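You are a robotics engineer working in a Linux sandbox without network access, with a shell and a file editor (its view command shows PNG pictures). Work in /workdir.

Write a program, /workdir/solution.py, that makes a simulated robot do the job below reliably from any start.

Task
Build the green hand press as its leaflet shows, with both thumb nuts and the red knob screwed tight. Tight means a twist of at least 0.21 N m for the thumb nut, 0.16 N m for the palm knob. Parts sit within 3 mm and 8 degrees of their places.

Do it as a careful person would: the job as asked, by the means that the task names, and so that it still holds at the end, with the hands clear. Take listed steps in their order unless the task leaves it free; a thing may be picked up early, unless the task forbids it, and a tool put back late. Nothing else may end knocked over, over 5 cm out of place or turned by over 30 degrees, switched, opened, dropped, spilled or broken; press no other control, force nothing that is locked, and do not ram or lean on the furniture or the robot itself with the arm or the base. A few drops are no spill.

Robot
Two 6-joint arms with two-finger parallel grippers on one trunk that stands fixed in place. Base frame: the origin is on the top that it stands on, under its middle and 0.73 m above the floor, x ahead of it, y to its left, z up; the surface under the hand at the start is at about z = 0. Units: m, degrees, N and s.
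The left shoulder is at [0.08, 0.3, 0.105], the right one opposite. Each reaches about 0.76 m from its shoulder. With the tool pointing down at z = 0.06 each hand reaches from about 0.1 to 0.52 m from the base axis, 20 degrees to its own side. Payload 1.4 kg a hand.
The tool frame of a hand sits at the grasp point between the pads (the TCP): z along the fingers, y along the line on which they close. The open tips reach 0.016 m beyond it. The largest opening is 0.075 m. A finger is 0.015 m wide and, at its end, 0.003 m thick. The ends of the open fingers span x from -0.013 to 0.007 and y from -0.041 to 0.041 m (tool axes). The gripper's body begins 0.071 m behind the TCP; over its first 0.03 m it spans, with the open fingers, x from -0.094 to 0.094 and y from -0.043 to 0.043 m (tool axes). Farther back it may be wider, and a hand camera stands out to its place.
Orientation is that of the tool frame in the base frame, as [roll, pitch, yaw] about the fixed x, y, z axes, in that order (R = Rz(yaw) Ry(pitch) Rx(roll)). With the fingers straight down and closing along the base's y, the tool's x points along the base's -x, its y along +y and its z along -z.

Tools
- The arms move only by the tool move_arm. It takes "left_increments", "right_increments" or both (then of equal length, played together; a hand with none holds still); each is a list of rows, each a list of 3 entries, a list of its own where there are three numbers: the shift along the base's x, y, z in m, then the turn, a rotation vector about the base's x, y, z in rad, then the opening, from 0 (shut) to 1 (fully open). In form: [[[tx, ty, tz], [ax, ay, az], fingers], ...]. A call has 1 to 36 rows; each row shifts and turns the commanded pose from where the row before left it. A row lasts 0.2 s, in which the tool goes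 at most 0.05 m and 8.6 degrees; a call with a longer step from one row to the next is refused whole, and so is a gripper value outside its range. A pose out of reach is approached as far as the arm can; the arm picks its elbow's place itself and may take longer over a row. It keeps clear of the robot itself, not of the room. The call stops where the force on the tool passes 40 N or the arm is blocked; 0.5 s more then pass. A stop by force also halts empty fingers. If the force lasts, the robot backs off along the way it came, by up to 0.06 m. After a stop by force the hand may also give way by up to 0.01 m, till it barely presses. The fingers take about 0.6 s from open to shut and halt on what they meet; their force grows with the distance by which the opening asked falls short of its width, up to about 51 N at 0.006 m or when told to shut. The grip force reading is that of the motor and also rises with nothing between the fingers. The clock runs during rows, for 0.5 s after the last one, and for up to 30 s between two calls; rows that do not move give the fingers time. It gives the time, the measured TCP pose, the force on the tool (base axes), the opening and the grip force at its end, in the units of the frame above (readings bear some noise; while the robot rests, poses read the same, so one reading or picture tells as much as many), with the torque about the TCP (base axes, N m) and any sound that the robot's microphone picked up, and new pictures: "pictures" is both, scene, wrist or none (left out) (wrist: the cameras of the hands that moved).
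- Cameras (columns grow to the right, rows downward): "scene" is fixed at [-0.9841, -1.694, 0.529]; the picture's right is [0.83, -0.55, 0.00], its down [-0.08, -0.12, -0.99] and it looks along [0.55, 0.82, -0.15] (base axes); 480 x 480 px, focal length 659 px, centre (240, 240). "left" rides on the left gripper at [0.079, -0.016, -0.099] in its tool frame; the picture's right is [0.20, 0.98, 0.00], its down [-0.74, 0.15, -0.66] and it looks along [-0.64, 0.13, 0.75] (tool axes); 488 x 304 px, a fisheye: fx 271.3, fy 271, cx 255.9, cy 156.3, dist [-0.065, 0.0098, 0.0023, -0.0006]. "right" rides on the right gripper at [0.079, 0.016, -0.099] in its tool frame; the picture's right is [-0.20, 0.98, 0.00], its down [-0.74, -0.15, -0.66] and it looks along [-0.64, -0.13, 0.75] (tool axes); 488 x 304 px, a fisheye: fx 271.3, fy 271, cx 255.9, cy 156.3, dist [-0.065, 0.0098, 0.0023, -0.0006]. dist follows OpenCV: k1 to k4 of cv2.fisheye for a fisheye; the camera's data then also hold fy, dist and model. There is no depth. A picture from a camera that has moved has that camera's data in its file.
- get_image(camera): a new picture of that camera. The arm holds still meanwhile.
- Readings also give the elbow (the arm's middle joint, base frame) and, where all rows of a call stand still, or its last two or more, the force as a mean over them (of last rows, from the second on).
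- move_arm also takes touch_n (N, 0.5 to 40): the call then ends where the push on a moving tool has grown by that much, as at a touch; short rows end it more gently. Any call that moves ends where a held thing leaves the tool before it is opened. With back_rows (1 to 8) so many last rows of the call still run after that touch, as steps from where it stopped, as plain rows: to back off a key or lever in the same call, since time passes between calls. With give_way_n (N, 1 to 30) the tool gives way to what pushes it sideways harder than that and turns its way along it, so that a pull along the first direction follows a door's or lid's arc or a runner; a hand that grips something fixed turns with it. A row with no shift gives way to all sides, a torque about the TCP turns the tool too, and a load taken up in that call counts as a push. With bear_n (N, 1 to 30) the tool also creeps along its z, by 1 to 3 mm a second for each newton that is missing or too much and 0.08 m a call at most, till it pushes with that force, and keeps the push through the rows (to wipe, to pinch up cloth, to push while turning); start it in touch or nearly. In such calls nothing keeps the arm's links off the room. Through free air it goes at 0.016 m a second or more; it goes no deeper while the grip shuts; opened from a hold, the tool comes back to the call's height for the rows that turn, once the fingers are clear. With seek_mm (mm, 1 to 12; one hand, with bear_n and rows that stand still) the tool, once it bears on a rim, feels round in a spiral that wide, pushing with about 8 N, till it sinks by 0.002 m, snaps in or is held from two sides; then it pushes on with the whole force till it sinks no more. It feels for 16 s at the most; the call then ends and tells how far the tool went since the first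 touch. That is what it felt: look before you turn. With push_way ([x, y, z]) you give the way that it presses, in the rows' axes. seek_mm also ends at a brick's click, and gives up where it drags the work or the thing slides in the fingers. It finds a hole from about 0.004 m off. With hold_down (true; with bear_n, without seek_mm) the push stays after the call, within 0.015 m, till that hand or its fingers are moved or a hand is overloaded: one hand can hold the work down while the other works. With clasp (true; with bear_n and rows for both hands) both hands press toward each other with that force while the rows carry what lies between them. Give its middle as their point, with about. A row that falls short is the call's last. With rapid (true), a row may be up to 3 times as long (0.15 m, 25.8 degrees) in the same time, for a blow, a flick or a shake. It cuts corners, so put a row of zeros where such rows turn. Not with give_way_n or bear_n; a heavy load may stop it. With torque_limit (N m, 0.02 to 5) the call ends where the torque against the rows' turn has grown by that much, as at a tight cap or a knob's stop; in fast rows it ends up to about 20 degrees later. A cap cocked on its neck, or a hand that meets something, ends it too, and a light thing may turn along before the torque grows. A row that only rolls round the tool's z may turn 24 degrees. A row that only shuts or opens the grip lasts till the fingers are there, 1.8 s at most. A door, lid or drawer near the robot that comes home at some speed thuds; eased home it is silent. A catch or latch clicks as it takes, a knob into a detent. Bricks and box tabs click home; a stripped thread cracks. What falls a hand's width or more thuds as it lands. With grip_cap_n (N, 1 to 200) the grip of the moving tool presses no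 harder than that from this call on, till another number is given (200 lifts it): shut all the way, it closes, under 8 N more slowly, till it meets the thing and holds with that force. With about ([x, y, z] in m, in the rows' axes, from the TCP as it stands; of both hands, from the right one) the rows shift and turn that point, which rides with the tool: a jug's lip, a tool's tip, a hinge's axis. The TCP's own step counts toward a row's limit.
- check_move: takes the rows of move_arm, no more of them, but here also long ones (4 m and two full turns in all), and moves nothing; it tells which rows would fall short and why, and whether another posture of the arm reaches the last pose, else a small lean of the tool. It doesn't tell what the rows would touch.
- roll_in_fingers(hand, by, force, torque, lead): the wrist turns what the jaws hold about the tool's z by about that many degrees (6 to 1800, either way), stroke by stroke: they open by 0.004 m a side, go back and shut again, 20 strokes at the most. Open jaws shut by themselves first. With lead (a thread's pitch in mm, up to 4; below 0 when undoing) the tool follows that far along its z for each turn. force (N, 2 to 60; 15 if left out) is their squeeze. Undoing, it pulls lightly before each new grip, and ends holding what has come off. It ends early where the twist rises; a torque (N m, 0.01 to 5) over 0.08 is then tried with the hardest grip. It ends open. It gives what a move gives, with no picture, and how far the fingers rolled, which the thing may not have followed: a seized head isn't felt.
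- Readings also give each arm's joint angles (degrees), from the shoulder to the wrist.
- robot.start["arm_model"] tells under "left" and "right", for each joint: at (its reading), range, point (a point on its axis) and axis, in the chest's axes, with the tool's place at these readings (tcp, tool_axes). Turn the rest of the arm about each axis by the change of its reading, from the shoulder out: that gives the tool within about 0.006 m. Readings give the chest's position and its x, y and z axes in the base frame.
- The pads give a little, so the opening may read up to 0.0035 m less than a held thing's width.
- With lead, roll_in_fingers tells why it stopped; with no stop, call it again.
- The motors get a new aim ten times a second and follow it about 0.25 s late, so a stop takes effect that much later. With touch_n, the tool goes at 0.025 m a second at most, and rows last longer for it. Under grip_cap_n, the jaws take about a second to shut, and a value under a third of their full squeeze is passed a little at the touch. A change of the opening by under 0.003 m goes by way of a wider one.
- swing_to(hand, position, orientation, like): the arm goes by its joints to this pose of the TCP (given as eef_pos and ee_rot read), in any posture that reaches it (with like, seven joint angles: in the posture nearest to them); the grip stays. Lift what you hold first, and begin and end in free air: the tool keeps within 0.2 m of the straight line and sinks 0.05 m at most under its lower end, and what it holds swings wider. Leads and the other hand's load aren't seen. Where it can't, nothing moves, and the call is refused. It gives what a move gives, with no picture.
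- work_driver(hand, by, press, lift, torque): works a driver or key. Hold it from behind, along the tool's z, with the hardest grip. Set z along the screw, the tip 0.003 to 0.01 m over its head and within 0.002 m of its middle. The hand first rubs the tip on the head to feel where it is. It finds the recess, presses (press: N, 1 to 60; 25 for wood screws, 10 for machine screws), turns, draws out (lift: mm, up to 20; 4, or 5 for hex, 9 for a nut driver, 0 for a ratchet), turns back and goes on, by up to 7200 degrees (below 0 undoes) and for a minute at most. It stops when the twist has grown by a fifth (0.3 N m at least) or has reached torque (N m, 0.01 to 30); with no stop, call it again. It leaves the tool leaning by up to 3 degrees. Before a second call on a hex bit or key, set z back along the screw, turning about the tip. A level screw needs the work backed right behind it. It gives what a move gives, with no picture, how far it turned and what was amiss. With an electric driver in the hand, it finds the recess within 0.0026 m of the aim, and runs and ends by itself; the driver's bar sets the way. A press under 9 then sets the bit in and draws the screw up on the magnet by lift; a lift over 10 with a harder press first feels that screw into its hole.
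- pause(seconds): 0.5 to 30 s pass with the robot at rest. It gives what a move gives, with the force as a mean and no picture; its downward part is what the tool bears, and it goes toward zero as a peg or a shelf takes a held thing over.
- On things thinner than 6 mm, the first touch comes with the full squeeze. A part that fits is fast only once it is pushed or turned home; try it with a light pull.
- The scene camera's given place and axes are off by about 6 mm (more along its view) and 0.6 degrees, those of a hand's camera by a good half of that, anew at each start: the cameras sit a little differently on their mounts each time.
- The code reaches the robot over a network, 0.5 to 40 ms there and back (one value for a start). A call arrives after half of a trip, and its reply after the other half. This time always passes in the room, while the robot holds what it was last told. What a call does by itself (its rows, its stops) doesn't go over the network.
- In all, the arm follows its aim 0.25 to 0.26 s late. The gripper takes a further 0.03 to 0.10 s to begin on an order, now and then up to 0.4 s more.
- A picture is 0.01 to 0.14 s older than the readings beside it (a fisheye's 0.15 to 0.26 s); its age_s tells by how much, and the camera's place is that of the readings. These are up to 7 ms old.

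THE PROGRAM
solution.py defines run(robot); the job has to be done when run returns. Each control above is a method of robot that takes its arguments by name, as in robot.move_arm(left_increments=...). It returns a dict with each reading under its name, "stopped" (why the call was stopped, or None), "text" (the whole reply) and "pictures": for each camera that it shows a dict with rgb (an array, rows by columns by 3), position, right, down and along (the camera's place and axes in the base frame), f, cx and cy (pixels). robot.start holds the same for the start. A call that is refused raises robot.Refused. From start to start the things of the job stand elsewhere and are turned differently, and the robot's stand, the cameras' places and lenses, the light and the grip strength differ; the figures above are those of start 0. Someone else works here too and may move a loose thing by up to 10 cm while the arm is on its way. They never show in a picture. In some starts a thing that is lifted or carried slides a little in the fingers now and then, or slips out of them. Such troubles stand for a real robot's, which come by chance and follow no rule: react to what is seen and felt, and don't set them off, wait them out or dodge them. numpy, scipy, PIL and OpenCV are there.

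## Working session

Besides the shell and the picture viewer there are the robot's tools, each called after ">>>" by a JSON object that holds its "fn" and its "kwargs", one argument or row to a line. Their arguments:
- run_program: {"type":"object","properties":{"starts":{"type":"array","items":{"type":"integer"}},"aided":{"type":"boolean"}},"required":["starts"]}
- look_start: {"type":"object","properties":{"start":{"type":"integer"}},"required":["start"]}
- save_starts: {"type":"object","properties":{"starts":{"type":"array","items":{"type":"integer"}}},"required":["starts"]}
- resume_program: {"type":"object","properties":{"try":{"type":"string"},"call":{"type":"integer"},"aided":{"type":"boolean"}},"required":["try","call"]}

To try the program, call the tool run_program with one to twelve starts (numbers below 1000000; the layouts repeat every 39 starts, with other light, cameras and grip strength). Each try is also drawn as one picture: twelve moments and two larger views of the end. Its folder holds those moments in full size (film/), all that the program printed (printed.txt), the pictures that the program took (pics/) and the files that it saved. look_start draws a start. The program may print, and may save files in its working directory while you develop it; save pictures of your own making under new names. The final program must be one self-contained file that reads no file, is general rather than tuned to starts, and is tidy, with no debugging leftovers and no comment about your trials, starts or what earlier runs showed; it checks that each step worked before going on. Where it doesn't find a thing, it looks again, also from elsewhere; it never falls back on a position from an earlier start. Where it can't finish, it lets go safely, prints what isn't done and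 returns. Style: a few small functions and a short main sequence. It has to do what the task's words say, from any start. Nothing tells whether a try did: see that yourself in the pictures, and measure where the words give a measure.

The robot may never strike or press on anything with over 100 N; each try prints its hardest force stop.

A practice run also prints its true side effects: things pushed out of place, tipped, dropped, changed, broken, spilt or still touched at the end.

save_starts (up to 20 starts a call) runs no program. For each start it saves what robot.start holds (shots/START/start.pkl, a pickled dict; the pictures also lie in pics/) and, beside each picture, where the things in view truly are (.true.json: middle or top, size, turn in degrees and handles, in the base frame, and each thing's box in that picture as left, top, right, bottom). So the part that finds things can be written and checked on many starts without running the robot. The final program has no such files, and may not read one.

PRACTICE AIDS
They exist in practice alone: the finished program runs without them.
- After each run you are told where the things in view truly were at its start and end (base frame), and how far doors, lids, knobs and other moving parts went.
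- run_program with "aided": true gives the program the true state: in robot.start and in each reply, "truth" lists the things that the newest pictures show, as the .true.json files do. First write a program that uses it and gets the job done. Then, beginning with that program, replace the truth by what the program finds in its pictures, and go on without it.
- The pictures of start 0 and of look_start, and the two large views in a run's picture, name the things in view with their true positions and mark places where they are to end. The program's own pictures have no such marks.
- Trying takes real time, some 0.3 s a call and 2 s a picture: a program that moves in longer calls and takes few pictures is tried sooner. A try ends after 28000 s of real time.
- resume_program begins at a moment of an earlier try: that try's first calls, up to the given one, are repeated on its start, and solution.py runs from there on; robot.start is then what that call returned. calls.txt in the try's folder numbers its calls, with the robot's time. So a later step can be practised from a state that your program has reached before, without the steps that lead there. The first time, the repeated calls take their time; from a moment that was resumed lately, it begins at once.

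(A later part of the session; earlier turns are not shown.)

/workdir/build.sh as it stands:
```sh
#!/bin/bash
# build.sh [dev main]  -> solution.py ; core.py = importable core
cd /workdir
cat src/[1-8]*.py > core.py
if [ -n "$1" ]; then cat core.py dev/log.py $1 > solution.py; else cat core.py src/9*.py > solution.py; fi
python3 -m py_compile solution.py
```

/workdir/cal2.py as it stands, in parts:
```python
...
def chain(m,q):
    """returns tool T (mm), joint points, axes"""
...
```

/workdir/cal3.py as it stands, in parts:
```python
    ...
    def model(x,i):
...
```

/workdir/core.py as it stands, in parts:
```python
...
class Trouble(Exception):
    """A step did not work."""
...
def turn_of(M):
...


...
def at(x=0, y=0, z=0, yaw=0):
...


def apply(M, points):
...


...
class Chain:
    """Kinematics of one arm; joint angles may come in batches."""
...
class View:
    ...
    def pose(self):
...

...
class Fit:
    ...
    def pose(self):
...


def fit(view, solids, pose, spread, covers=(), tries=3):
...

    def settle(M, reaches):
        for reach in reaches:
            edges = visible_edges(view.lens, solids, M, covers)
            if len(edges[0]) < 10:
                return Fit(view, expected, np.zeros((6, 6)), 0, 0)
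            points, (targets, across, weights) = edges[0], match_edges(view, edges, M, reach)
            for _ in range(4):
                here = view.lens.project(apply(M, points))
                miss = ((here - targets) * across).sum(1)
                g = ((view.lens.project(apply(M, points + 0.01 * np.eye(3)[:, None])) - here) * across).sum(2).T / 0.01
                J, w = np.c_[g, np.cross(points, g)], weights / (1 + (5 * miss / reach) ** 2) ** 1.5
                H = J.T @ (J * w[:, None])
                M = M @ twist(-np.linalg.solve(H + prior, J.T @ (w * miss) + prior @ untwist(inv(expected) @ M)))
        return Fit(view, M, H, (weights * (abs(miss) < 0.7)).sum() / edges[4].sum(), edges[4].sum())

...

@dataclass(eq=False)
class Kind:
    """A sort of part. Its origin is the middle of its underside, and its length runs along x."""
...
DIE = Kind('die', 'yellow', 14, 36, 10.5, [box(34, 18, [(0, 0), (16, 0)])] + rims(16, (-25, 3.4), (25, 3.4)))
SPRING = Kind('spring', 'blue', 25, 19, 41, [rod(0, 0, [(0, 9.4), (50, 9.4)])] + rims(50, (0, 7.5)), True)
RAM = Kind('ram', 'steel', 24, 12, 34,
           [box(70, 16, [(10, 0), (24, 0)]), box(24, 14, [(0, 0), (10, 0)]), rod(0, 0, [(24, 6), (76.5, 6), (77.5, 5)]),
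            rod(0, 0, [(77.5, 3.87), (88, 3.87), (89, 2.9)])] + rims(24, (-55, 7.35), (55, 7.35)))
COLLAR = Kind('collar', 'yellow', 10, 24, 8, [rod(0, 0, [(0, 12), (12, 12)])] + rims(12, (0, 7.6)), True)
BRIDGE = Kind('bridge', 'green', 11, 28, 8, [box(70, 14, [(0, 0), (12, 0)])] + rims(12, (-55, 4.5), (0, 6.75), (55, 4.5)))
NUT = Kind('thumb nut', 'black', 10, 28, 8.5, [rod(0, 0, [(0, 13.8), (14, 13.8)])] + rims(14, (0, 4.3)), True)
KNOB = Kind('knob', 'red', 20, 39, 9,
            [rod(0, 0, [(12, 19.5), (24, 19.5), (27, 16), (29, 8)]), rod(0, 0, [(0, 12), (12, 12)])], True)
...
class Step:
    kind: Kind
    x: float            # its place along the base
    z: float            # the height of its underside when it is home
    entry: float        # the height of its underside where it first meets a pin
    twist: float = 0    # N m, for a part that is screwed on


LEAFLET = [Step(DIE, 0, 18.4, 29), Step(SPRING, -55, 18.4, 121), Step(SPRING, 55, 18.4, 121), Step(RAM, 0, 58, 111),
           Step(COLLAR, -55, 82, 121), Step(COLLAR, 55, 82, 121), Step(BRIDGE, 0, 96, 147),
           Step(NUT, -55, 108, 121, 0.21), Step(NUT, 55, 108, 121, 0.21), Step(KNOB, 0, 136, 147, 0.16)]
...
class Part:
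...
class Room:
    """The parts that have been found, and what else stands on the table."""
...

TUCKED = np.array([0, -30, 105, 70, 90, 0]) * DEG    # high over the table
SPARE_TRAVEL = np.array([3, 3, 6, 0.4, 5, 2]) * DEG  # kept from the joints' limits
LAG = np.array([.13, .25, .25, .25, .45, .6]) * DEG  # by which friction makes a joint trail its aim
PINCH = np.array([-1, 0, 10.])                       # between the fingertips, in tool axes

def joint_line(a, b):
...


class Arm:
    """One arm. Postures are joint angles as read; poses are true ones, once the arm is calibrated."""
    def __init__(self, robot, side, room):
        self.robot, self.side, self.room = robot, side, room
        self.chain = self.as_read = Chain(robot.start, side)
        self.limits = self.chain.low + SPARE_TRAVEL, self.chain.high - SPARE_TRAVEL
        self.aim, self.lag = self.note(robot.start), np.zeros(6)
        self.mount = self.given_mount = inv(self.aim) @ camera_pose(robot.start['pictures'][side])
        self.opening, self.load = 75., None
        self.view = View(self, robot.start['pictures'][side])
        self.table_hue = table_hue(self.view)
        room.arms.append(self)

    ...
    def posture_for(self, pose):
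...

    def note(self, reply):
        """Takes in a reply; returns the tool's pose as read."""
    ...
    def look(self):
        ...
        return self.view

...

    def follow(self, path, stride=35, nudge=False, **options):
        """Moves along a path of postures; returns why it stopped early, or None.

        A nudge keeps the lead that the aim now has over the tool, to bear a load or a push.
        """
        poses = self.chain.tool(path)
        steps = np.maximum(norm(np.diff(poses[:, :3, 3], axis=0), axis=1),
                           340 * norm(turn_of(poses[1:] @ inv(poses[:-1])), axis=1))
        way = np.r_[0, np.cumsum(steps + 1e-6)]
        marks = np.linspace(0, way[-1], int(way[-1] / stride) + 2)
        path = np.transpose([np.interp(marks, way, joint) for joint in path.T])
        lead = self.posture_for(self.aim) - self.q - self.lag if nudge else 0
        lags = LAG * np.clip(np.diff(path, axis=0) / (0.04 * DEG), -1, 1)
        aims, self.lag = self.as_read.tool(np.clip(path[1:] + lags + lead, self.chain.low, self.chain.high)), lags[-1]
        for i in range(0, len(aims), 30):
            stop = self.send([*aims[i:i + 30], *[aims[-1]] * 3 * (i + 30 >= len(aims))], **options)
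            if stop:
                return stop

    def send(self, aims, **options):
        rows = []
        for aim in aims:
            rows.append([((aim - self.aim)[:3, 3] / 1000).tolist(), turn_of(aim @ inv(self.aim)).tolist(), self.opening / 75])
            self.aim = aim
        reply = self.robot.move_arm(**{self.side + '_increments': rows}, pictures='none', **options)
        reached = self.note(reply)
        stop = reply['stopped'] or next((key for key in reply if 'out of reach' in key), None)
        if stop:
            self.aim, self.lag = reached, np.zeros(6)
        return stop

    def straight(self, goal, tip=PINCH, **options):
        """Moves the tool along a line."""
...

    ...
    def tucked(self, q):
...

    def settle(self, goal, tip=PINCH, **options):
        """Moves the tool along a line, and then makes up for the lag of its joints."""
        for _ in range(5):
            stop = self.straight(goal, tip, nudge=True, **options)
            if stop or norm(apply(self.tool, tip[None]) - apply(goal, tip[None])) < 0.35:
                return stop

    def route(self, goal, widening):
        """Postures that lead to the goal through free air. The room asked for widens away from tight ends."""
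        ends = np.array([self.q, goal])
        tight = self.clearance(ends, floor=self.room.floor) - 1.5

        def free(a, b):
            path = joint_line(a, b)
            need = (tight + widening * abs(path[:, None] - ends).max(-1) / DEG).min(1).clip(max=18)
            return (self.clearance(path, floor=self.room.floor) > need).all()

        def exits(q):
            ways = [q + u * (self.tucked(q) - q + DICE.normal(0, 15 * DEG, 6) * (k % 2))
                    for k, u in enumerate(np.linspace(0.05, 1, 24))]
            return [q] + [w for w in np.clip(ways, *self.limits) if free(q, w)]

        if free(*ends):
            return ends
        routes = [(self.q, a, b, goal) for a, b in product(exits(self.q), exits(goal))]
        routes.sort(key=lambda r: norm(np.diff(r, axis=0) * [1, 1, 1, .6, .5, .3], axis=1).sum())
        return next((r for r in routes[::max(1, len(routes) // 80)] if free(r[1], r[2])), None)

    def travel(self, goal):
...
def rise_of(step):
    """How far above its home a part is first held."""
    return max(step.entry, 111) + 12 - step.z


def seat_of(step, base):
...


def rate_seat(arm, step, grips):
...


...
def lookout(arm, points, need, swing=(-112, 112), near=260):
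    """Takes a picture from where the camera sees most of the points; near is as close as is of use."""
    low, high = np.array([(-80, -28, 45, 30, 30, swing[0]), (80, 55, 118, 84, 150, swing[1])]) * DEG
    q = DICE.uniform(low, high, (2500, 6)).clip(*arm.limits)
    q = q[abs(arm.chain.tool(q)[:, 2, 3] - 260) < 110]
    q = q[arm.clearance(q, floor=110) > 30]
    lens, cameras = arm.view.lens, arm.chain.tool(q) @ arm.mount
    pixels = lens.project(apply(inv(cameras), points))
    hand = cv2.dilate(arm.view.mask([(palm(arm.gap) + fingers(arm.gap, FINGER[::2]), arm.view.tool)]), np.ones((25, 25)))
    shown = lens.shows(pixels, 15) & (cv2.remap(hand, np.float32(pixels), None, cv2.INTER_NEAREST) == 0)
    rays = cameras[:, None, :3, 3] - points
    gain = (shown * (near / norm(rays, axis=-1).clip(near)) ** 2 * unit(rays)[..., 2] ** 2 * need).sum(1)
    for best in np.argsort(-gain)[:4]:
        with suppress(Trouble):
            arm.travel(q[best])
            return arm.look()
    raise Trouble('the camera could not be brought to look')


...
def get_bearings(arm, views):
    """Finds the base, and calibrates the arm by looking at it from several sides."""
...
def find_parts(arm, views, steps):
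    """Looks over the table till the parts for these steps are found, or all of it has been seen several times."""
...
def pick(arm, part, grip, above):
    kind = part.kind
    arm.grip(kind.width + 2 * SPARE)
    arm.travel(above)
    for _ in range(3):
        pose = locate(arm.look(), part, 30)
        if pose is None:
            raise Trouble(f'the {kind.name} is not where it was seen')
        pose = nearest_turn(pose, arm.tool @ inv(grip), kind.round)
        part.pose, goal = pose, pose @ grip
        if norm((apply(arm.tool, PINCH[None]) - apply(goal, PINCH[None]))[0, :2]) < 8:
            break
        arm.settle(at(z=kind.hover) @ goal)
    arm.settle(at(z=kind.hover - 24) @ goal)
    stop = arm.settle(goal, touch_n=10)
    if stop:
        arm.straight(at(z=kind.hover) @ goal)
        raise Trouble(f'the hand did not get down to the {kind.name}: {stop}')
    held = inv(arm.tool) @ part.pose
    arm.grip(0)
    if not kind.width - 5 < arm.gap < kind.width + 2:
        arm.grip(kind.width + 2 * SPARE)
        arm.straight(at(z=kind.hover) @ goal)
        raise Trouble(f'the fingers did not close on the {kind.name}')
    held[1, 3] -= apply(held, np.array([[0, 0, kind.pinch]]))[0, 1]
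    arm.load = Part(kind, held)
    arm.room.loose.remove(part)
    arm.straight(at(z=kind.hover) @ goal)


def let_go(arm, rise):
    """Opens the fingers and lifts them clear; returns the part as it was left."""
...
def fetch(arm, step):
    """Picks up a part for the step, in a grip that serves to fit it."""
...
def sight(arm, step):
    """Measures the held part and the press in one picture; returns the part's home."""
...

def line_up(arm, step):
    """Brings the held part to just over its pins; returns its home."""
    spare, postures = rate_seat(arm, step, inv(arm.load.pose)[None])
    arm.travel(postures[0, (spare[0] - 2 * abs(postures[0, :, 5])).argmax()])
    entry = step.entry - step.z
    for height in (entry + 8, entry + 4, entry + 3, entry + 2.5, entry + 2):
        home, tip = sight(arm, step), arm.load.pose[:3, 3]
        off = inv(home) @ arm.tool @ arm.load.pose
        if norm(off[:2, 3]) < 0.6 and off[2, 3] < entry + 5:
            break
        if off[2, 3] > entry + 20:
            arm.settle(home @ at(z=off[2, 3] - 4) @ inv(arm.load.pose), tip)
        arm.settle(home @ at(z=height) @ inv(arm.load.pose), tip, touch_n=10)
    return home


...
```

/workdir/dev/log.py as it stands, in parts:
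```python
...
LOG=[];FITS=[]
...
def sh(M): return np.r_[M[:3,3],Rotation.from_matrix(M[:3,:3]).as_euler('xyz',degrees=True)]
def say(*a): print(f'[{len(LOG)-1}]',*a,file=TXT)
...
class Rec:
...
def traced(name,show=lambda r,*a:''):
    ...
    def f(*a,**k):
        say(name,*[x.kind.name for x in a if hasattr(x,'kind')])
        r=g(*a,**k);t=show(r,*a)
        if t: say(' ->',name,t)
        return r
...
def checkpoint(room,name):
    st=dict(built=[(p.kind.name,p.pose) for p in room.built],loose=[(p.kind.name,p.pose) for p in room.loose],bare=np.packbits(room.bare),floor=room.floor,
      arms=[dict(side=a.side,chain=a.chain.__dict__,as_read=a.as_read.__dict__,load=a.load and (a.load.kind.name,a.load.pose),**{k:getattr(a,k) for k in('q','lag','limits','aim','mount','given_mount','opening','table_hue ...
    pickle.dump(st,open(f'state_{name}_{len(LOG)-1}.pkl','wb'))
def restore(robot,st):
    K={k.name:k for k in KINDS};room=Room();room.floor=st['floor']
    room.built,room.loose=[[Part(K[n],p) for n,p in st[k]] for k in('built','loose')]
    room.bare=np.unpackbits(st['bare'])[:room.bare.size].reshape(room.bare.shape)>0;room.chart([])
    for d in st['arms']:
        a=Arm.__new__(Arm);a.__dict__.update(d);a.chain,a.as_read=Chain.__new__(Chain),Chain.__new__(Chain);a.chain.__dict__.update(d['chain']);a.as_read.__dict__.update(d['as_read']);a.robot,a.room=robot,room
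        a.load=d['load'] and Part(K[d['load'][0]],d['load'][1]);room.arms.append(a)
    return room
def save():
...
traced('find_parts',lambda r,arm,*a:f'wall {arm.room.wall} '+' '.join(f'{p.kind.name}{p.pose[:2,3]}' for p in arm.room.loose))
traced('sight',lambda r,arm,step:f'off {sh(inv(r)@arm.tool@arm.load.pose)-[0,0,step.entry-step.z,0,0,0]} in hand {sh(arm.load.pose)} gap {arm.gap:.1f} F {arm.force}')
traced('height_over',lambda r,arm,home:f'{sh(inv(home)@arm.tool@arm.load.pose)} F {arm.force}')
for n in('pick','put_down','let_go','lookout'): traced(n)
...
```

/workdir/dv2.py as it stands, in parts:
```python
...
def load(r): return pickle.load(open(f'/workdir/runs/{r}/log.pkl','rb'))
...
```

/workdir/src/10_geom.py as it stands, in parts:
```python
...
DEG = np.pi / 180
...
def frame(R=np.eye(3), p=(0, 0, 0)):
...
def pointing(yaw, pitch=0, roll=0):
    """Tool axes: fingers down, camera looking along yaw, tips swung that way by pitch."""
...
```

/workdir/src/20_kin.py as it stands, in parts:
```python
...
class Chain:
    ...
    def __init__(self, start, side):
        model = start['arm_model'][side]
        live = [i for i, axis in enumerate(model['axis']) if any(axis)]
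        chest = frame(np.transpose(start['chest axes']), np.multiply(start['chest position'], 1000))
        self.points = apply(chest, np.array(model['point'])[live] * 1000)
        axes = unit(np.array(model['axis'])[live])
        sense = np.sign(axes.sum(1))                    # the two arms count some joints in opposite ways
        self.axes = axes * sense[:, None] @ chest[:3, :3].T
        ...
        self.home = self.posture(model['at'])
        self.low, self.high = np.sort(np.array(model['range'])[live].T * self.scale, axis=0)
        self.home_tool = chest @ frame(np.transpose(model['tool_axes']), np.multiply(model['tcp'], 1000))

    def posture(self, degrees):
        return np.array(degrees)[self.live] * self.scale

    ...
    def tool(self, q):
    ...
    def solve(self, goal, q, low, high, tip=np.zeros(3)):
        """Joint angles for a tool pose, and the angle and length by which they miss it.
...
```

```bash
cd /workdir; export OMP_NUM_THREADS=1; python3 - <<'E'
import pickle,numpy as np
s=pickle.load(open('shots/0/start.pkl','rb'))
for k in('left','right'): print(k,{a:np.round(b,3).tolist() for a,b in s['arm_model'][k].items()})
E
cat > dev/sid.py <<'E'

def run(robot):
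    robot=Rec(robot);room=Room();a=Arm(robot,'left',room);rng=np.random.default_rng(1)
    q0=a.solve(frame(pointing(60*DEG,15*DEG),[340,230,165]))[0];print(q0/DEG)
    def go(qs,**k): a.send(a.as_read.tool(np.array(qs)),**k)
    go(joint_line(a.q,q0)[::3].tolist()+[q0]);P0=a.as_read.tool(q0)
    V={'plain':[0],'rest3':[0]*4,'d1':[3,-2.5,2,-1.6,1.3,-1,0],'d2':[2,2,-1.6,-1.6,1.3,1.3,-1,-1,0],'d3':[4,-4,3.5,-3.5,3,-3,2.5,-2.5,2,-2,1.5,-1.5,1,-1,0],'one':[-3,-3,-2,-1,0,0]}
    try:
        for n,seq in V.items():
            E=[]
            for t in range(7):
                go([q0+rng.normal(0,1,6)*DEG*[.7,.7,.7,1,1,1.5]]*2)
                go([q0]+[q0+k*LAG*[1,1,-1,1,1,1] for k in seq])
                E.append(np.r_[(a.tool-P0)[:3,3],(a.q-q0)/DEG])
            print(n,'mean',np.mean(E,0),'sd',np.std(E,0))
    except Exception: traceback.print_exc(limit=-3)
    finally: save()
E
./build.sh dev/sid.py
```

```text
Traceback (most recent call last):
  File "<stdin>", line 3, in <module>
numpy._core._exceptions._UFuncOutputCastingError: Cannot cast ufunc 'multiply' output from dtype('float64') to dtype('bool') with casting rule 'same_kind'
```

>>> {"fn": "run_program", "kwargs": {
  "starts": [3]
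}}

```text
start 3: the program ran to its end; ended at 134 s after 85 calls; force stops 0; side effects: none; picture: runs/014_start3/film.png
truly, at the start (base frame, m): brass die middle [0.411, 0.416, 0.008], turned -171.0 degrees; press ram middle [0.455, 0.293, 0.045], turned -108.0 degrees; press bridge middle [0.467, 0.009, 0.006], turned 69.0 degrees; return spring middle [0.258, 0.424, 0.025], turned -34.0 degrees; stop collar middle [0.277, 0.167, 0.006], turned 154.0 degrees; return spring middle [0.247, 0.296, 0.025], turned 141.0 degrees; stop collar middle [0.157, 0.193, 0.006], turned -45.0 degrees; thumb nut middle [0.426, 0.164, 0.007], turned 12.0 degrees; thumb nut middle [0.294, 0.028, 0.007], turned -142.0 degrees; palm knob middle [0.293, -0.115, 0.015], turned 149.0 degrees; separator drum middle [0.455, -0.254, 0.031], turned -86.0 degrees; orange rotor middle [0.273, -0.262, 0.013], turned -70.0 degrees; rotor nut middle [0.243, -0.357, 0.007], turned 90.0 degrees; catch cup middle [0.468, -0.482, 0.028], turned 90.0 degrees; gate rest middle [0.238, -0.452, 0.007], turned 0.0 degrees; hand press leaflet middle [0.626, 0.162, 0.133], turned -93.0 degrees
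truly, at the end (base frame, m): brass die middle [0.411, 0.416, 0.008], turned -171.0 degrees; press ram middle [0.455, 0.293, 0.045], turned -108.0 degrees; press bridge middle [0.467, 0.009, 0.006], turned 69.0 degrees; return spring middle [0.258, 0.424, 0.025], turned -34.0 degrees; stop collar middle [0.277, 0.167, 0.006], turned 154.0 degrees; return spring middle [0.247, 0.296, 0.025], turned 141.0 degrees; stop collar middle [0.157, 0.193, 0.006], turned -45.0 degrees; thumb nut middle [0.426, 0.164, 0.007], turned 12.0 degrees; thumb nut middle [0.294, 0.028, 0.007], turned -142.0 degrees; palm knob middle [0.293, -0.115, 0.015], turned 149.0 degrees; separator drum middle [0.455, -0.254, 0.031], turned -86.0 degrees; orange rotor middle [0.273, -0.262, 0.013], turned -70.0 degrees; rotor nut middle [0.243, -0.357, 0.007], turned 90.0 degrees; catch cup middle [0.468, -0.482, 0.028], turned 90.0 degrees; gate rest middle [0.238, -0.452, 0.007], turned 0.0 degrees; spring separator leaflet middle [0.632, -0.422, 0.133], turned -90.0 degrees
[-14.15   3.14  91.02  81.68 104.41  73.62]
plain mean [ 0.26  0.87 -0.51  0.02 -0.05  0.18 -0.13  0.28  0.2 ] sd [1.3  0.86 0.53 0.13 0.15 0.14 0.24 0.21 0.32]
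rest3 mean [-0.01  0.07 -0.87  0.03  0.1   0.09 -0.11 -0.05 -0.39] sd [1.44 0.84 0.78 0.1  0.18 0.21 0.23 0.31 0.06]
d1 mean [-0.27 -0.19 -0.03 -0.12  0.14 -0.15  0.21  0.12  0.04] sd [0.58 0.9  0.69 0.18 0.13 0.2  0.09 0.1  0.22]
d2 mean [-0.33 -0.33 -0.63 -0.08  0.2  -0.07  0.13 -0.01 -0.18] sd [0.74 0.48 0.45 0.05 0.14 0.13 0.13 0.09 0.11]
d3 mean [-0.31 -0.89 -0.11 -0.19  0.27 -0.27  0.28 -0.01 -0.19] sd [0.51 0.32 0.53 0.04 0.16 0.18 0.14 0.04 0.14]
one mean [ 0.27 -2.56  0.04 -0.26  0.36 -0.39  0.1  -0.41 -0.56] sd [0.45 0.28 0.71 0.11 0.18 0.26 0.24 0.13 0.13]
```

```bash
cd /workdir; export OMP_NUM_THREADS=1; python3 - <<'E'
import pickle,numpy as np
from core import *
s=pickle.load(open('shots/0/start.pkl','rb'))
for k in('left','right'):
    print(k,{a:np.round(np.array(b,float),3).tolist() for a,b in s['arm_model'][k].items()})
    c=Chain(s,k);print(c.home/DEG,c.low/DEG,c.high/DEG,c.axes.round(2).tolist())
E
python3 tr.py 013_start3 0 3 right; grep -n "rows\|move" runs/013_start3/calls.txt | head -3; cat runs/013_start3/printed.txt
```

```text
left {'at': [0.25, 24.86, 0.0, 72.99, 81.76, 89.4, 0.72], 'range': [[-148.0, 173.0], [-88.0, 118.0], [0.0, 0.0], [2.0, 175.0], [-88.0, 88.0], [2.0, 178.0], [-118.0, 118.0]], 'point': [[0.06, 0.3, -0.041], [0.08, 0.3, 0.0], [0.08, 0.3, 0.0], [0.191, 0.299, 0.24], [0.442, 0.298, 0.266], [0.482, 0.298, 0.192], [0.443, 0.298, 0.156]], 'axis': [[0.0, 0.0, -1.0], [0.004, 1.0, 0.0], [0.0, 0.0, 0.0], [0.004, 1.0, 0.0], [0.004, 1.0, 0.0], [1.0, -0.004, 0.007], [-0.007, 0.01, 1.0]], 'slides': [0.0, 0.0, 0.0, 0.0, 0.0, 0.0, 0.0], 'tcp': [0.4, 0.296, 0.025], 'tool_axes': [[-1.0, -0.008, -0.007], [-0.008, 1.0, -0.011], [0.007, -0.01, -1.0]]}
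[-0.25 24.86 72.99 81.76 89.4   0.72] [-173.  -88.    2.  -88.    2. -118.] [148. 118. 175.  88. 178. 118.] [[0.0, 0.0, 1.0], [0.0, 1.0, 0.0], [0.0, 1.0, 0.0], [0.0, 1.0, 0.0], [1.0, -0.0, 0.01], [-0.01, 0.01, 1.0]]
right {'at': [0.24, 24.83, 0.0, 72.91, 81.78, 89.52, 0.74], 'range': [[-148.0, 173.0], [-88.0, 118.0], [0.0, 0.0], [2.0, 175.0], [-88.0, 88.0], [2.0, 178.0], [-118.0, 118.0]], 'point': [[0.06, -0.3, -0.041], [0.08, -0.3, 0.0], [0.08, -0.3, 0.0], [0.191, -0.299, 0.24], [0.442, -0.298, 0.266], [0.482, -0.298, 0.192], [0.443, -0.298, 0.157]], 'axis': [[0.0, 0.0, 1.0], [-0.004, 1.0, 0.0], [0.0, 0.0, 0.0], [-0.004, 1.0, 0.0], [-0.004, 1.0, 0.0], [-1.0, -0.004, -0.008], [0.008, 0.008, -1.0]], 'slides': [0.0, 0.0, 0.0, 0.0, 0.0, 0.0, 0.0], 'tcp': [0.4, -0.297, 0.025], 'tool_axes': [[-1.0, 0.009, -0.008], [0.009, 1.0, 0.008], [0.008, 0.008, -1.0]]}
[  0.24  24.83  72.91  81.78 -89.52  -0.74] [-148.  -88.    2.  -88. -178. -118.] [173. 118. 175.  88.  -2. 118.] [[0.0, 0.0, 1.0], [-0.0, 1.0, 0.0], [-0.0, 1.0, 0.0], [-0.0, 1.0, 0.0], [1.0, 0.0, 0.01], [-0.01, -0.01, 1.0]]
0 start 0   t0.0 [ 399.8 -297.   130.5] [179.6, 0.4, 179.5] F [0.0, 0.0, -0.3] T [-0.03, -0.01, 0.01] g75.0/0.2 
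1 move_ 30 [-209.1  163.8  235.7]  t7.2 [ 189.3 -133.   367. ] [92.7, 32.2, -179.8] F [0.2, -0.5, 0.0] T [0.03, -0.05, -0.03] g75.0/0.0 
2 move_ 5 [-13.4  -0.   -1.7]  t8.7 [ 178.2 -132.8  364.6] [92.6, 34.5, -179.8] F [-0.6, -0.4, 0.8] T [0.0, 0.03, -0.03] g75.0/0.2 
3 move_ 0   t10.7 [ 178.4 -132.7  364.5] [92.6, 34.5, -179.8] F [0.1, 0.4, 0.0] T [0.0, 0.03, 0.01] g75.0/0.1 
1:1 7.2 s move_arm
2:2 8.7 s move_arm
3:3 10.7 s move_arm
Traceback (most recent call last):
  File "solution.py", line 1139, in run
    fetch(left,step);slide_on(left,step);checkpoint(room,i+1)
                     ~~~~~~~~^^^^^^^^^^^
  File "solution.py", line 1064, in slide_on
    raise Trouble(f'the {step.kind.name} did not go on')
<run_path>.Trouble: the spring did not go on
28.696720864
```

```bash
cd /workdir; export OMP_NUM_THREADS=1; python3 - <<'E'
import re
def sub(f,a,b,c=1):
    s=open(f).read();assert s.count(a)>=1,(f,a);open(f,'w').write(s.replace(a,b) if c==0 else s.replace(a,b,c))
sub('src/20_kin.py',"""        self.low, self.high = np.sort(np.array(model['range'])[live].T * self.scale, axis=0)
""","""        self.low, self.high = np.sort([self.posture(ends) for ends in np.transpose(model['range'])], axis=0)
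""")
sub('src/20_kin.py',"return np.array(degrees)[self.live] * self.scale","return (np.array(degrees)[self.live] - [0, 0, 0, 0, 90, 0]) * self.scale")
sub('src/70_look.py',"(-80, -28, 45, 30, 30, swing[0]), (80, 55, 118, 84, 150, swing[1])","(-80, -28, 45, 30, -60, swing[0]), (80, 55, 118, 84, 60, swing[1])")
f='src/50_arm.py'
sub(f,"TUCKED = np.array([0, -30, 105, 70, 90, 0]) * DEG    # high over the table","TUCKED = np.array([0, -30, 105, 70, 0, 0]) * DEG     # high over the table")
sub(f,"LAG = np.array([.13, .25, .25, .25, .45, .6]) * DEG  # by which friction makes a joint trail its aim\n",
"SLACK = np.array([.13, .25, .25, .35, .45, .55]) * DEG   # how far friction lets each joint stand from its aim\n"
"WIGGLE = SLACK * [(1, -1, 1, 1, 1, 1), (1, 1, -1, -1, 1, 1), (-1, 1, -1, -1, -1, -1), (-1, -1, 1, 1, -1, -1)]\n")
sub(f,"self.aim, self.lag = self.note(robot.start), np.zeros(6)","self.aim = self.note(robot.start)      # where the tool, as read, would rest if nothing held it back")
s=open(f).read()
a=s.index("    def follow(");b=s.index("    def send(")
s=s[:a]+'''    def follow(self, path, stride=35, wiggle=0, **options):
        """Moves along a path of postures; returns why it stopped early, or None.

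        A wiggle of 1 just overcomes the joints' friction, and a larger one stirs the tool round; it fades out at the end.
        """
        poses = self.chain.tool(path)
        steps = np.maximum(norm(np.diff(poses[:, :3, 3], axis=0), axis=1),
                           340 * norm(turn_of(poses[1:] @ inv(poses[:-1])), axis=1))
        way = np.r_[0, np.cumsum(steps + 1e-6)]
        marks = np.linspace(0, way[-1], int(way[-1] / stride) + 2)[1:]
        sizes = np.r_[wiggle + 0 * marks, np.linspace(wiggle, 0.9, 8 * (wiggle > 0)), 0]
        path = np.transpose([np.interp(np.r_[marks, [way[-1]] * (len(sizes) - len(marks))], way, joint) for joint in path.T])
        path += sizes[:, None] * np.resize(WIGGLE, path.shape)
        aims = self.as_read.tool(path.clip(self.chain.low, self.chain.high))
        for i in range(0, len(aims), 36):
            stop = self.send(aims[i:i + 36], **options)
            if stop:
                return stop

'''+s[b:]
s=s.replace("self.aim, self.lag = reached, np.zeros(6)","self.aim = reached")
a=s.index("    def settle(");b=s.index("    def route(")
s=s[:a]+'''    def settle(self, goal, tip=PINCH):
        """Moves the tool along a line through free air, and makes up for the give of its joints."""
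        for _ in range(4):
            stop = self.straight(goal, tip, wiggle=1.7)
            miss = self.posture_for(self.aim) - self.q
            off = apply(self.tool, tip[None]) - apply(self.chain.tool(self.q + miss), tip[None])
            self.aim = self.as_read.tool(self.q + miss * (0.1 if norm(off) > 2.5 else 0.5))
            if stop or norm(off) < 0.9:
                return stop

'''+s[b:]
open(f,'w').write(s)
f='src/40_parts.py'
sub(f,"    entry: float        # the height of its underside where it first meets a pin\n","    gates: tuple        # the heights of its underside at which it can catch on a pin's end or shoulder\n")
s=open(f).read();a=s.index("LEAFLET = ");b=s.index("@dataclass(eq=False)\nclass Part")
s=s[:a]+'''LEAFLET = [Step(DIE, 0, 18.4, (29,)),
           Step(SPRING, -55, 18.4, (121, 96)), Step(SPRING, 55, 18.4, (121, 96)),
           Step(RAM, 0, 58, (111, 86)),
           Step(COLLAR, -55, 82, (121, 96)), Step(COLLAR, 55, 82, (121, 96)),
           Step(BRIDGE, 0, 96, (147, 135.5, 121)),
           Step(NUT, -55, 108, (121,), 0.21), Step(NUT, 55, 108, (121,), 0.21),
           Step(KNOB, 0, 136, (147,), 0.16)]


'''+s[b:];open(f,'w').write(s)
sub('src/60_plan.py',"max(step.entry, 111)","max(step.gates[0], 111)")
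f='src/80_work.py'
s=open(f).read()
s=s.replace("    stop = arm.settle(goal, touch_n=10)\n    if stop:\n","    stop = arm.straight(goal, stride=6, wiggle=1.2)\n    if stop or (arm.tool - goal)[2, 3] > 4:\n").replace(", nudge=True","")
a=s.index("def line_up(")
s=s[:a]+'''def line_up(arm, step, height):
    """Brings the held part's underside to this height, right over its home; returns its home."""
    home = sight(arm, step)
    for _ in range(3):
        arm.settle(home @ at(z=height - step.z) @ inv(arm.load.pose), arm.load.pose[:3, 3])
        home = sight(arm, step)
        if norm((inv(home) @ arm.tool @ arm.load.pose)[:2, 3]) < 1:
            break
    return home


def lower(arm, step, home, height, **options):
    """Lowers the held part's underside to this height; returns by how much it falls short."""
    arm.straight(home @ at(z=height - step.z) @ inv(arm.load.pose), arm.load.pose[:3, 3], **options)
    return (inv(home) @ arm.tool @ arm.load.pose)[2, 3] + step.z - height


def bring_over(arm, step):
    spare, postures = rate_seat(arm, step, inv(arm.load.pose)[None])
    arm.travel(postures[0, (spare[0] - 2 * abs(postures[0, :, 5])).argmax()])


def pass_gate(arm, step, gate):
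    for wiggle in (1.6, 2.2, 2.8):
        home = line_up(arm, step, gate + 3)
        if lower(arm, step, home, gate - 6.5, stride=0.6, wiggle=wiggle) < 3.5:
            return home
        lower(arm, step, home, gate + 4)
    raise Trouble(f'the {step.kind.name} did not go on')


def slide_on(arm, step):
    bring_over(arm, step)
    for gate in step.gates:
        home = pass_gate(arm, step, gate)
    if step.kind is not DIE and lower(arm, step, home, step.z, stride=4, wiggle=1.2, touch_n=15) > 4:
        raise Trouble(f'the {step.kind.name} did not go home')
    let_go(arm, rise_of(step) + 10)
    arm.room.built.append(Part(step.kind, seat_of(step, arm.room.built[0].pose)))
'''
open(f,'w').write(s)
f='dev/log.py'
sub(f,"'q','lag',","'q',")
sub(f,"step.entry-step.z","-step.z")
sub(f,"traced('height_over',lambda r,arm,home:f'{sh(inv(home)@arm.tool@arm.load.pose)} F {arm.force}')","traced('lower',lambda r,arm,step,home,h:f'to {h} short {r:.1f} {sh(inv(home)@arm.tool@arm.load.pose)} F {arm.force}')")
sub(f,"        say(name,*[x.kind.name for x in a if hasattr(x,'kind')])\n","        if name in('pick','put_down','let_go'): say(name,*[x.kind.name for x in a if hasattr(x,'kind')])\n")
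sub(f,"a.load=d['load'] and Part(K[d['load'][0]],d['load'][1]);room.arms.append(a)","a.load=d['load'] and Part(K[d['load'][0]],d['load'][1]);room.arms.append(a)\n    room.arms[0].look()")
sub(f,"f'state_{name}_{len(LOG)-1}.pkl'","f'state_{name}_{len(LOG)-1+CALL0}.pkl'")
E
cat > build.sh <<'E'
#!/bin/bash
# build.sh [dev main [state file]]  -> solution.py ; core.py = importable core
cd /workdir
cat src/[1-8]*.py > core.py
if [ -n "$1" ]; then
 cat core.py dev/log.py > solution.py
 if [ -n "$2" ]; then echo "STATE=pickle.loads(base64.b64decode('$(base64 -w0 $2)'));CALL0=$(basename $2 .pkl | sed 's/.*_//')" >> solution.py; else echo "STATE=None;CALL0=0" >> solution.py; fi
 cat $1 >> solution.py
else cat core.py src/9*.py > solution.py; fi
python3 -m py_compile solution.py
E
cat > dev/m1.py <<'E'

def run(robot):
    robot=Rec(robot)
    try:
        if STATE: room=restore(robot,STATE);left,right=room.arms
        else:
            room=Room();left,right=Arm(robot,'left',room),Arm(robot,'right',room)
            right.follow(joint_line(right.q,right.tucked(right.q)))
            views=[];get_bearings(left,views);find_parts(left,views,LEAFLET);checkpoint(room,0)
        for i in range(len(room.built)-1,7):
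            fetch(left,LEAFLET[i]);slide_on(left,LEAFLET[i]);checkpoint(room,i+1)
    except Exception: traceback.print_exc(limit=-3)
    finally: save();print(time.process_time())
E
./build.sh dev/m1.py
```

```text
(no output)
```

>>> {"fn": "run_program", "kwargs": {
  "starts": [3],
  "aided": true
}}

```text
start 3: the program ran to its end; ended at 265 s after 134 calls; force stops 0; side effects: cp spring0 is still touched; picture: runs/015_start3/film.png
truly, at the start (base frame, m): brass die middle [0.411, 0.416, 0.008], turned -171.0 degrees; press ram middle [0.455, 0.293, 0.045], turned -108.0 degrees; press bridge middle [0.467, 0.009, 0.006], turned 69.0 degrees; return spring middle [0.258, 0.424, 0.025], turned -34.0 degrees; stop collar middle [0.277, 0.167, 0.006], turned 154.0 degrees; return spring middle [0.247, 0.296, 0.025], turned 141.0 degrees; stop collar middle [0.157, 0.193, 0.006], turned -45.0 degrees; thumb nut middle [0.426, 0.164, 0.007], turned 12.0 degrees; thumb nut middle [0.294, 0.028, 0.007], turned -142.0 degrees; palm knob middle [0.293, -0.115, 0.015], turned 149.0 degrees; separator drum middle [0.455, -0.254, 0.031], turned -86.0 degrees; orange rotor middle [0.273, -0.262, 0.013], turned -70.0 degrees; rotor nut middle [0.243, -0.357, 0.007], turned 90.0 degrees; catch cup middle [0.468, -0.482, 0.028], turned 90.0 degrees; gate rest middle [0.238, -0.452, 0.007], turned 0.0 degrees; hand press leaflet middle [0.626, 0.162, 0.133], turned -93.0 degrees
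truly, at the end (base frame, m): brass die middle [0.348, 0.188, 0.026], turned 91.0 degrees; press ram middle [0.455, 0.293, 0.045], turned -108.0 degrees; press bridge middle [0.467, 0.009, 0.006], turned 69.0 degrees; return spring middle [0.348, 0.135, 0.121], turned 73.0 degrees; stop collar middle [0.277, 0.167, 0.006], turned 154.0 degrees; return spring middle [0.247, 0.296, 0.025], turned 141.0 degrees; stop collar middle [0.157, 0.193, 0.006], turned -45.0 degrees; thumb nut middle [0.426, 0.164, 0.007], turned 12.0 degrees; thumb nut middle [0.294, 0.028, 0.007], turned -142.0 degrees; palm knob middle [0.293, -0.115, 0.015], turned 149.0 degrees; orange rotor middle [0.273, -0.262, 0.013], turned -70.0 degrees; rotor nut middle [0.243, -0.357, 0.007], turned 90.0 degrees; gate rest middle [0.238, -0.452, 0.007], turned 0.0 degrees; hand press leaflet middle [0.626, 0.162, 0.133], turned -93.0 degrees; separator drum middle [0.455, -0.254, 0.031], turned -86.0 degrees; catch cup middle [0.468, -0.482, 0.028], turned 90.0 degrees
Traceback (most recent call last):
  File "solution.py", line 1161, in run
    fetch(left,LEAFLET[i]);slide_on(left,LEAFLET[i]);checkpoint(room,i+1)
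                           ~~~~~~~~^^^^^^^^^^^^^^^^^
  File "solution.py", line 1083, in slide_on
    raise Trouble(f'the {step.kind.name} did not go home')
<run_path>.Trouble: the spring did not go home
29.207487891
```

```bash
cd /workdir; sed -n '/find_parts/,$p' runs/015_start3/dev.txt | cut -c1-190 | grep -v choose_grip; python3 show.py 015_start3 118 134 3 3
```

```text
[49]  -> find_parts wall 500.0 ram[457.5 292.5] bridge[467.5  10. ] die[412.5 415. ] knob[ 292.5 -120. ] collar[280.  167.5] collar[157.5 192.5] thumb nut[430. 165.] thumb nut[295.   27.5] s
[49] pick die
[54]   fit die q0.93 n186 moved [ 2.73  0.76 -2.6   0.29 -0.15 -1.43]
[55]     line [  0.36   6.1  -25.13] left [ 0.35  0.89 -1.64] [-0.06  0.14  0.18] F [-0.4 -1.  -0.8]
[56]     line [-0.35 -0.89  1.64] left [-1.59 -0.45  0.06] [-0.06  0.24 -0.22] F [-0.2 -1.6 -0.6]
[57]     line [ 1.59  0.45 -0.06] left [ 0.65 -0.75 -0.52] [ 0.04  0.04 -0.08] F [ 0.6  0.3 -0.1]
[58]     line [-0.65  0.75  0.52] left [0.99 0.07 0.23] [-0.05 -0.16  0.08] F [ 0.  -0.1 -0.2]
[59]     line [ -0.99  -0.07 -19.73] left [0.17 0.17 1.19] [-0.05 -0.16  0.08] F [-0.9 -0.2 -0.1]
[61]     line [-0.17 -0.15 42.3 ] left [-1.46  0.67 -2.02] [-0.45  0.42  0.25] F [-0.1 -0.2 -3.5]
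[66]   fit die q0.91 n148 moved [ 0.92  0.44 -0.44  0.18 -0.23 -0.04]
[66]   fit base q0.87 n114 moved [ 0.33  1.53  0.27  0.19  0.23 -0.27]
[66]  -> sight off [ -3.2    2.28 122.74   0.5    0.46   0.82] in hand [   2.5     0.46   21.64 -179.79  -19.92 -179.87] gap 35.8 F [ 0.   0.8 -2.6]
[67]     line [ -2.6   -3.55 -90.72] left [ 0.18  2.24 -0.13] [ 0.26  0.27 -0.04] F [ 0.6  0.3 -3. ]
[68]     line [-0.18 -2.24  0.13] left [-1.62  1.04 -0.68] [ 0.05  0.2  -0.02] F [ 0.   0.4 -2.5]
[69]     line [ 1.62 -1.04  0.68] left [-0.57  0.75 -0.59] [0.13 0.1  0.12] F [ 0.1  0.6 -2.7]
[70]     line [ 0.57 -0.75  0.59] left [-1.44  0.26 -0.7 ] [ 0.14  0.19 -0.11] F [-0.4 -0.6 -4.7]
[72]   fit die q0.90 n69 moved [ 0.73 -0.09 -0.48  0.09 -0.17 -0.12]
[72]   fit base q0.79 n365 moved [-0.26  1.62  0.06 -0.02  0.52 -0.22]
[72]  -> sight off [ 0.13 -1.24 31.14 -0.3   0.26 -0.39] in hand [   1.98    0.37   22.34 -179.74  -19.75 -179.75] gap 35.8 F [-1.5 -0.3 -3. ]
[73]     line [1.24 0.13 0.86] left [ 0.93 -1.26 -0.11] [ 0.02 -0.05  0.04] F [-0.3  0.5 -2.4]
[74]     line [-0.93  1.26  0.11] left [0.09 0.48 0.19] [0.04 0.13 0.07] F [-1.  -0.4 -3. ]
[76]   fit die q0.87 n65 moved [ 0.16 -0.07 -0.08  0.1  -0.06 -0.01]
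[76]   fit base q0.78 n362 moved [ 0.33  1.61  0.17 -0.08  0.46 -0.11]
[76]  -> sight off [ 0.34  0.15 32.08 -0.1  -0.09 -0.05] in hand [   1.86    0.3    22.47 -179.65  -19.68 -179.73] gap 35.8 F [-0.4  0.7 -4.7]
[77]     line [-0.13  0.26 -9.59] left [ 1.15 -1.87  4.  ] [-0.65 -0.51 -0.03] F [-1.7  2.4  5.2]
[77]  -> lower to 22.5 short 4.0 [ 1.9   1.16  8.08  0.51 -0.65 -0.03] F [-1.7  2.4  5.2]
[78]     line [-1.16  1.96  6.5 ] left [-0.38 -1.81 -1.52] [-0.51 -0.14 -0.06] F [-0.5  0.7 -3.6]
[78]  -> lower to 33 short -1.5 [ 1.8  -0.37 13.06  0.14 -0.51 -0.06] F [-0.5  0.7 -3.6]
[80]   fit die q0.87 n69 moved [ 0.08  0.01 -0.07 -0.18 -0.05 -0.05]
[80]   fit base q0.79 n369 moved [-0.94  1.85  0.59 -0.08  0.52 -0.37]
[80]  -> sight off [ 0.64 -0.13 31.09 -0.04 -0.5   0.15] in hand [   1.81    0.31   22.56 -179.85  -19.63 -179.68] gap 35.8 F [ 0.4 -0.3 -4.5]
[81]     line [0.13 0.64 0.9 ] left [ 0.67  0.03 -1.2 ] [-0.   -0.    0.06] F [-0.2  0.3 -4. ]
[82]     line [-0.67 -0.03  1.2 ] left [-0.58 -1.15 -1.62] [ 0.1  -0.01 -0.14] F [ 0.8  0.3 -3.3]
[83]     line [0.58 1.15 1.62] left [ 0.74  0.28 -0.63] [0.11 0.08 0.03] F [-0.5 -0.2 -3.7]
[84]     line [-0.74 -0.28  0.63] left [-0.65  0.07  0.29] [ 0.1  -0.02 -0.14] F [-1.2  0.8 -3.3]
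[86]   fit die q0.90 n71 moved [ 0.1  -0.15 -0.06  0.22  0.02 -0.13]
[86]   fit base q0.82 n361 moved [-0.76  2.11  0.06 -0.02  0.45 -0.3 ]
[86]  -> sight off [ 0.18 -0.48 32.76  0.3   0.04 -0.34] in hand [   1.74    0.16   22.65 -179.67  -19.65 -179.54] gap 35.8 F [-0.5  1.1 -2.6]
[87]     line [  0.48   0.1  -10.26] left [ 1.04 -2.66  1.15] [-0.64 -0.03 -0.02] F [-1.5 -0.8 -3.7]
[87]  -> lower to 22.5 short 1.1 [ 2.66  1.06  5.23  0.04 -0.64 -0.02] F [-1.5 -0.8 -3.7]
[87] let_go
[89]     line [ -0.   -0.  114.6] left [ 4.75 -0.66  1.12] [-0.41 -1.1   0.  ] F [-1.6  0.9 -0.1]
[89] pick spring
[94]   fit spring q0.67 n78 moved [ 0.7  -1.39 -1.11  0.   -0.1   0.  ]
[95]     line [-1.89 -8.06 -4.55] left [ 0.74 -1.45  2.26] [ 0.02 -0.61 -0.  ] F [-0.9  0.   0.2]
[96]     line [-0.74  1.45 -2.26] left [-0.42 -0.65  0.2 ] [-0.08  0.09 -0.19] F [-0.5  0.  -0.1]
[98]   fit spring q0.73 n79 moved [-0.15  0.85 -1.11 -0.04 -0.1  -0.  ]
[99]     line [  0.78  -0.37 -24.29] left [ 0.14 -0.15  0.37] [-0.02 -0.06 -0.  ] F [-0.9 -0.7 -0.5]
[100]     line [ -0.14   0.15 -23.37] left [-0.69  0.15 -0.49] [-0.04  0.08  0.2 ] F [ 0.1 -0.2  0.4]
[102]     line [-0.2   0.07 47.69] left [ 1.85 -1.08  0.19] [ 0.06 -0.11 -0.2 ] F [-1.  -0.2 -0.9]
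[107]   fit spring q0.69 n63 moved [ 0.75  0.05 -0.95  0.14 -0.3  -0.  ]
[107]   fit base q0.85 n172 moved [-1.79  0.41  0.56  0.07 -0.11 -0.27]
[107]  -> sight off [  0.3   -4.37 132.16  -2.07   2.53  -0.02] in hand [  -2.34    0.47   51.46 -179.82    0.38  150.2 ] gap 17.6 F [-1.5  0.6 -0.8]
[108]     line [-4.02 -1.73 -8.16] left [ 1.64 -0.06  0.19] [-0.68 -1.41 -0.06] F [-0.6  0.1  0.3]
[109]     line [-1.64  0.06 -0.19] left [0.21 0.26 0.4 ] [-0.78 -1.38  0.04] F [-1.4  0.3 -1. ]
[111]   fit spring q0.68 n63 moved [ 0.06 -0.19 -0.29  0.    0.26 -0.  ]
[111]   fit base q0.82 n178 moved [-1.76  0.42  0.88  0.18 -0.07 -0.26]
[111]  -> sight off [ -0.05  -0.03 123.85  -1.16   1.45  -0.07] in hand [  -2.49    0.34   51.75 -179.82    0.12  150.2 ] gap 17.6 F [ 0.4 -0.2 -1.1]
[112]     line [-0.08  0.05 -9.35] left [ 3.   -1.24  2.16] [-0.66 -0.83  0.15] F [-0.8  0.8  4. ]
[112]  -> lower to 114.5 short 2.2 [-2.17 -2.41 98.27 -0.56  0.9   0.15] F [-0.8  0.8  4. ]
[114]   fit spring q0.60 n63 moved [ 0.07  0.12 -0.24 -0.06 -0.17  0.  ]
[114]   fit base q0.84 n167 moved [-0.96  0.85  0.24  0.19 -0.1  -0.22]
[114]  -> sight off [ -2.94  -2.39 117.1   -0.62   0.76  -0.04] in hand [  -2.49    0.48   52.   -179.88    0.29  150.2 ] gap 17.6 F [-1.8  1.2  3.6]
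[115]     line [ -3.3    1.99 -18.08] left [ 1.24 -6.27 11.76] [-2.09 -0.91  0.04] F [ 0.2  3.1 23.3]
[116]     line [ -1.24   6.27 -11.76] left [-0.77 -2.15 -7.37] [-0.03  1.21  0.09] F [-0.6 -1.9  4.8]
[117]     line [0.77 2.15 7.37] left [-0.65 -1.66 -2.53] [-0.25  0.43 -0.22] F [ 0.8 -2.9  1.2]
[118]     line [0.65 1.66 2.53] left [-0.82 -1.76 -0.05] [-0.36  0.06 -0.03] F [-1.  -2.2 -0.8]
[120]   fit spring q0.37 n58 moved [ 0.77  0.12  0.32 -0.   -0.16 -0.  ]
[120]   fit base q0.73 n195 moved [ 1.65  0.08 -0.36  0.12  0.08  0.05]
[120]  -> sight off [-2.91  3.03 99.57  0.25 -0.09 -0.04] in hand [  -3.1     0.97   51.67 -179.88    0.44  150.2 ] gap 17.6 F [-2.4 -2.9 -1.6]
[121]     line [ 1.87  3.77 -0.57] left [-1.87 -3.51  0.43] [-0.91  0.31  0.03] F [-0.7 -3.3  0.6]
[122]     line [ 1.87  3.51 -0.43] left [-1.63 -3.13  1.12] [-0.81  0.28 -0.16] F [-0.8 -4.5 -1.2]
[123]     line [ 1.63  3.13 -1.12] left [-1.54 -2.79  0.86] [-0.54  0.51 -0.16] F [-1.1 -4.3  0.3]
[124]     line [ 1.54  2.79 -0.86] left [-1.37 -2.47  0.02] [-0.53  0.2   0.04] F [-1.5 -4.4 -0.2]
[126]   fit spring q0.41 n58 moved [ 0.87  0.2  -0.73 -0.12  0.21 -0.  ]
[126]   fit base q0.78 n201 moved [ 2.51 -0.31 -0.37  0.1   0.05  0.  ]
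[126]  -> sight off [-1.73  2.94 98.32  0.28  0.66  0.01] in hand [ -3.76   1.58  52.4  180.     0.24 150.2 ] gap 17.6 F [-1.6 -3.4  0.6]
[127]     line [2.19 2.62 0.68] left [-1.98 -1.27  0.07] [-0.44  0.26 -0.09] F [-3.9 -4.3 -2.7]
[128]     line [ 1.98  1.27 -0.07] left [-1.5  -0.31 -0.33] [-0.15  0.18  0.02] F [-3.7 -4.3 -2.7]
[129]     line [1.5  0.31 0.33] left [-1.09  0.97 -0.46] [ 0.17  0.19 -0.17] F [-2.5 -3.9 -1. ]
[130]     line [ 1.09 -0.97  0.46] left [-0.88  1.88 -0.65] [0.26 0.17 0.13] F [-2.4 -4.1 -2. ]
[132]   fit spring q0.44 n60 moved [-0.75 -0.55  1.86  0.47 -0.14 -0.  ]
[132]   fit base q0.83 n195 moved [ 2.91 -0.58 -0.1   0.11 -0.03  0.06]
[132]  -> sight off [  1.18   0.04 100.11   0.56  -0.36  -0.02] in hand [  -3.38    0.72   50.55 -179.53    0.37  150.2 ] gap 17.6 F [-2.6 -5.1 -1.2]
[133]     line [  0.42  -1.09 -10.61] left [-0.26  1.73  2.69] [ 0.47 -0.37 -0.02] F [-2.1 -3.5  8.4]
[133]  -> lower to 89.5 short 2.7 [ 1.72 -0.34 73.79 -0.51 -0.32 -0.02] F [-2.1 -3.5  8.4]
[134]    stopped: move_arm stopped in row 4 (left hand): the force on the tool changed by as much as was asked; the commanded pose now lies on the row's line, as far along as th
[134]     line [  0.12  -1.69 -73.79] left [-0.69  0.04 74.48] [-0.26 -1.11 -0.15] F [-1.   0.4  2.9]
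[134]  -> lower to 18.4 short 74.5 [ 0.37  0.75 74.47 -0.95  0.62 -0.15] F [-1.   0.4  2.9]
```

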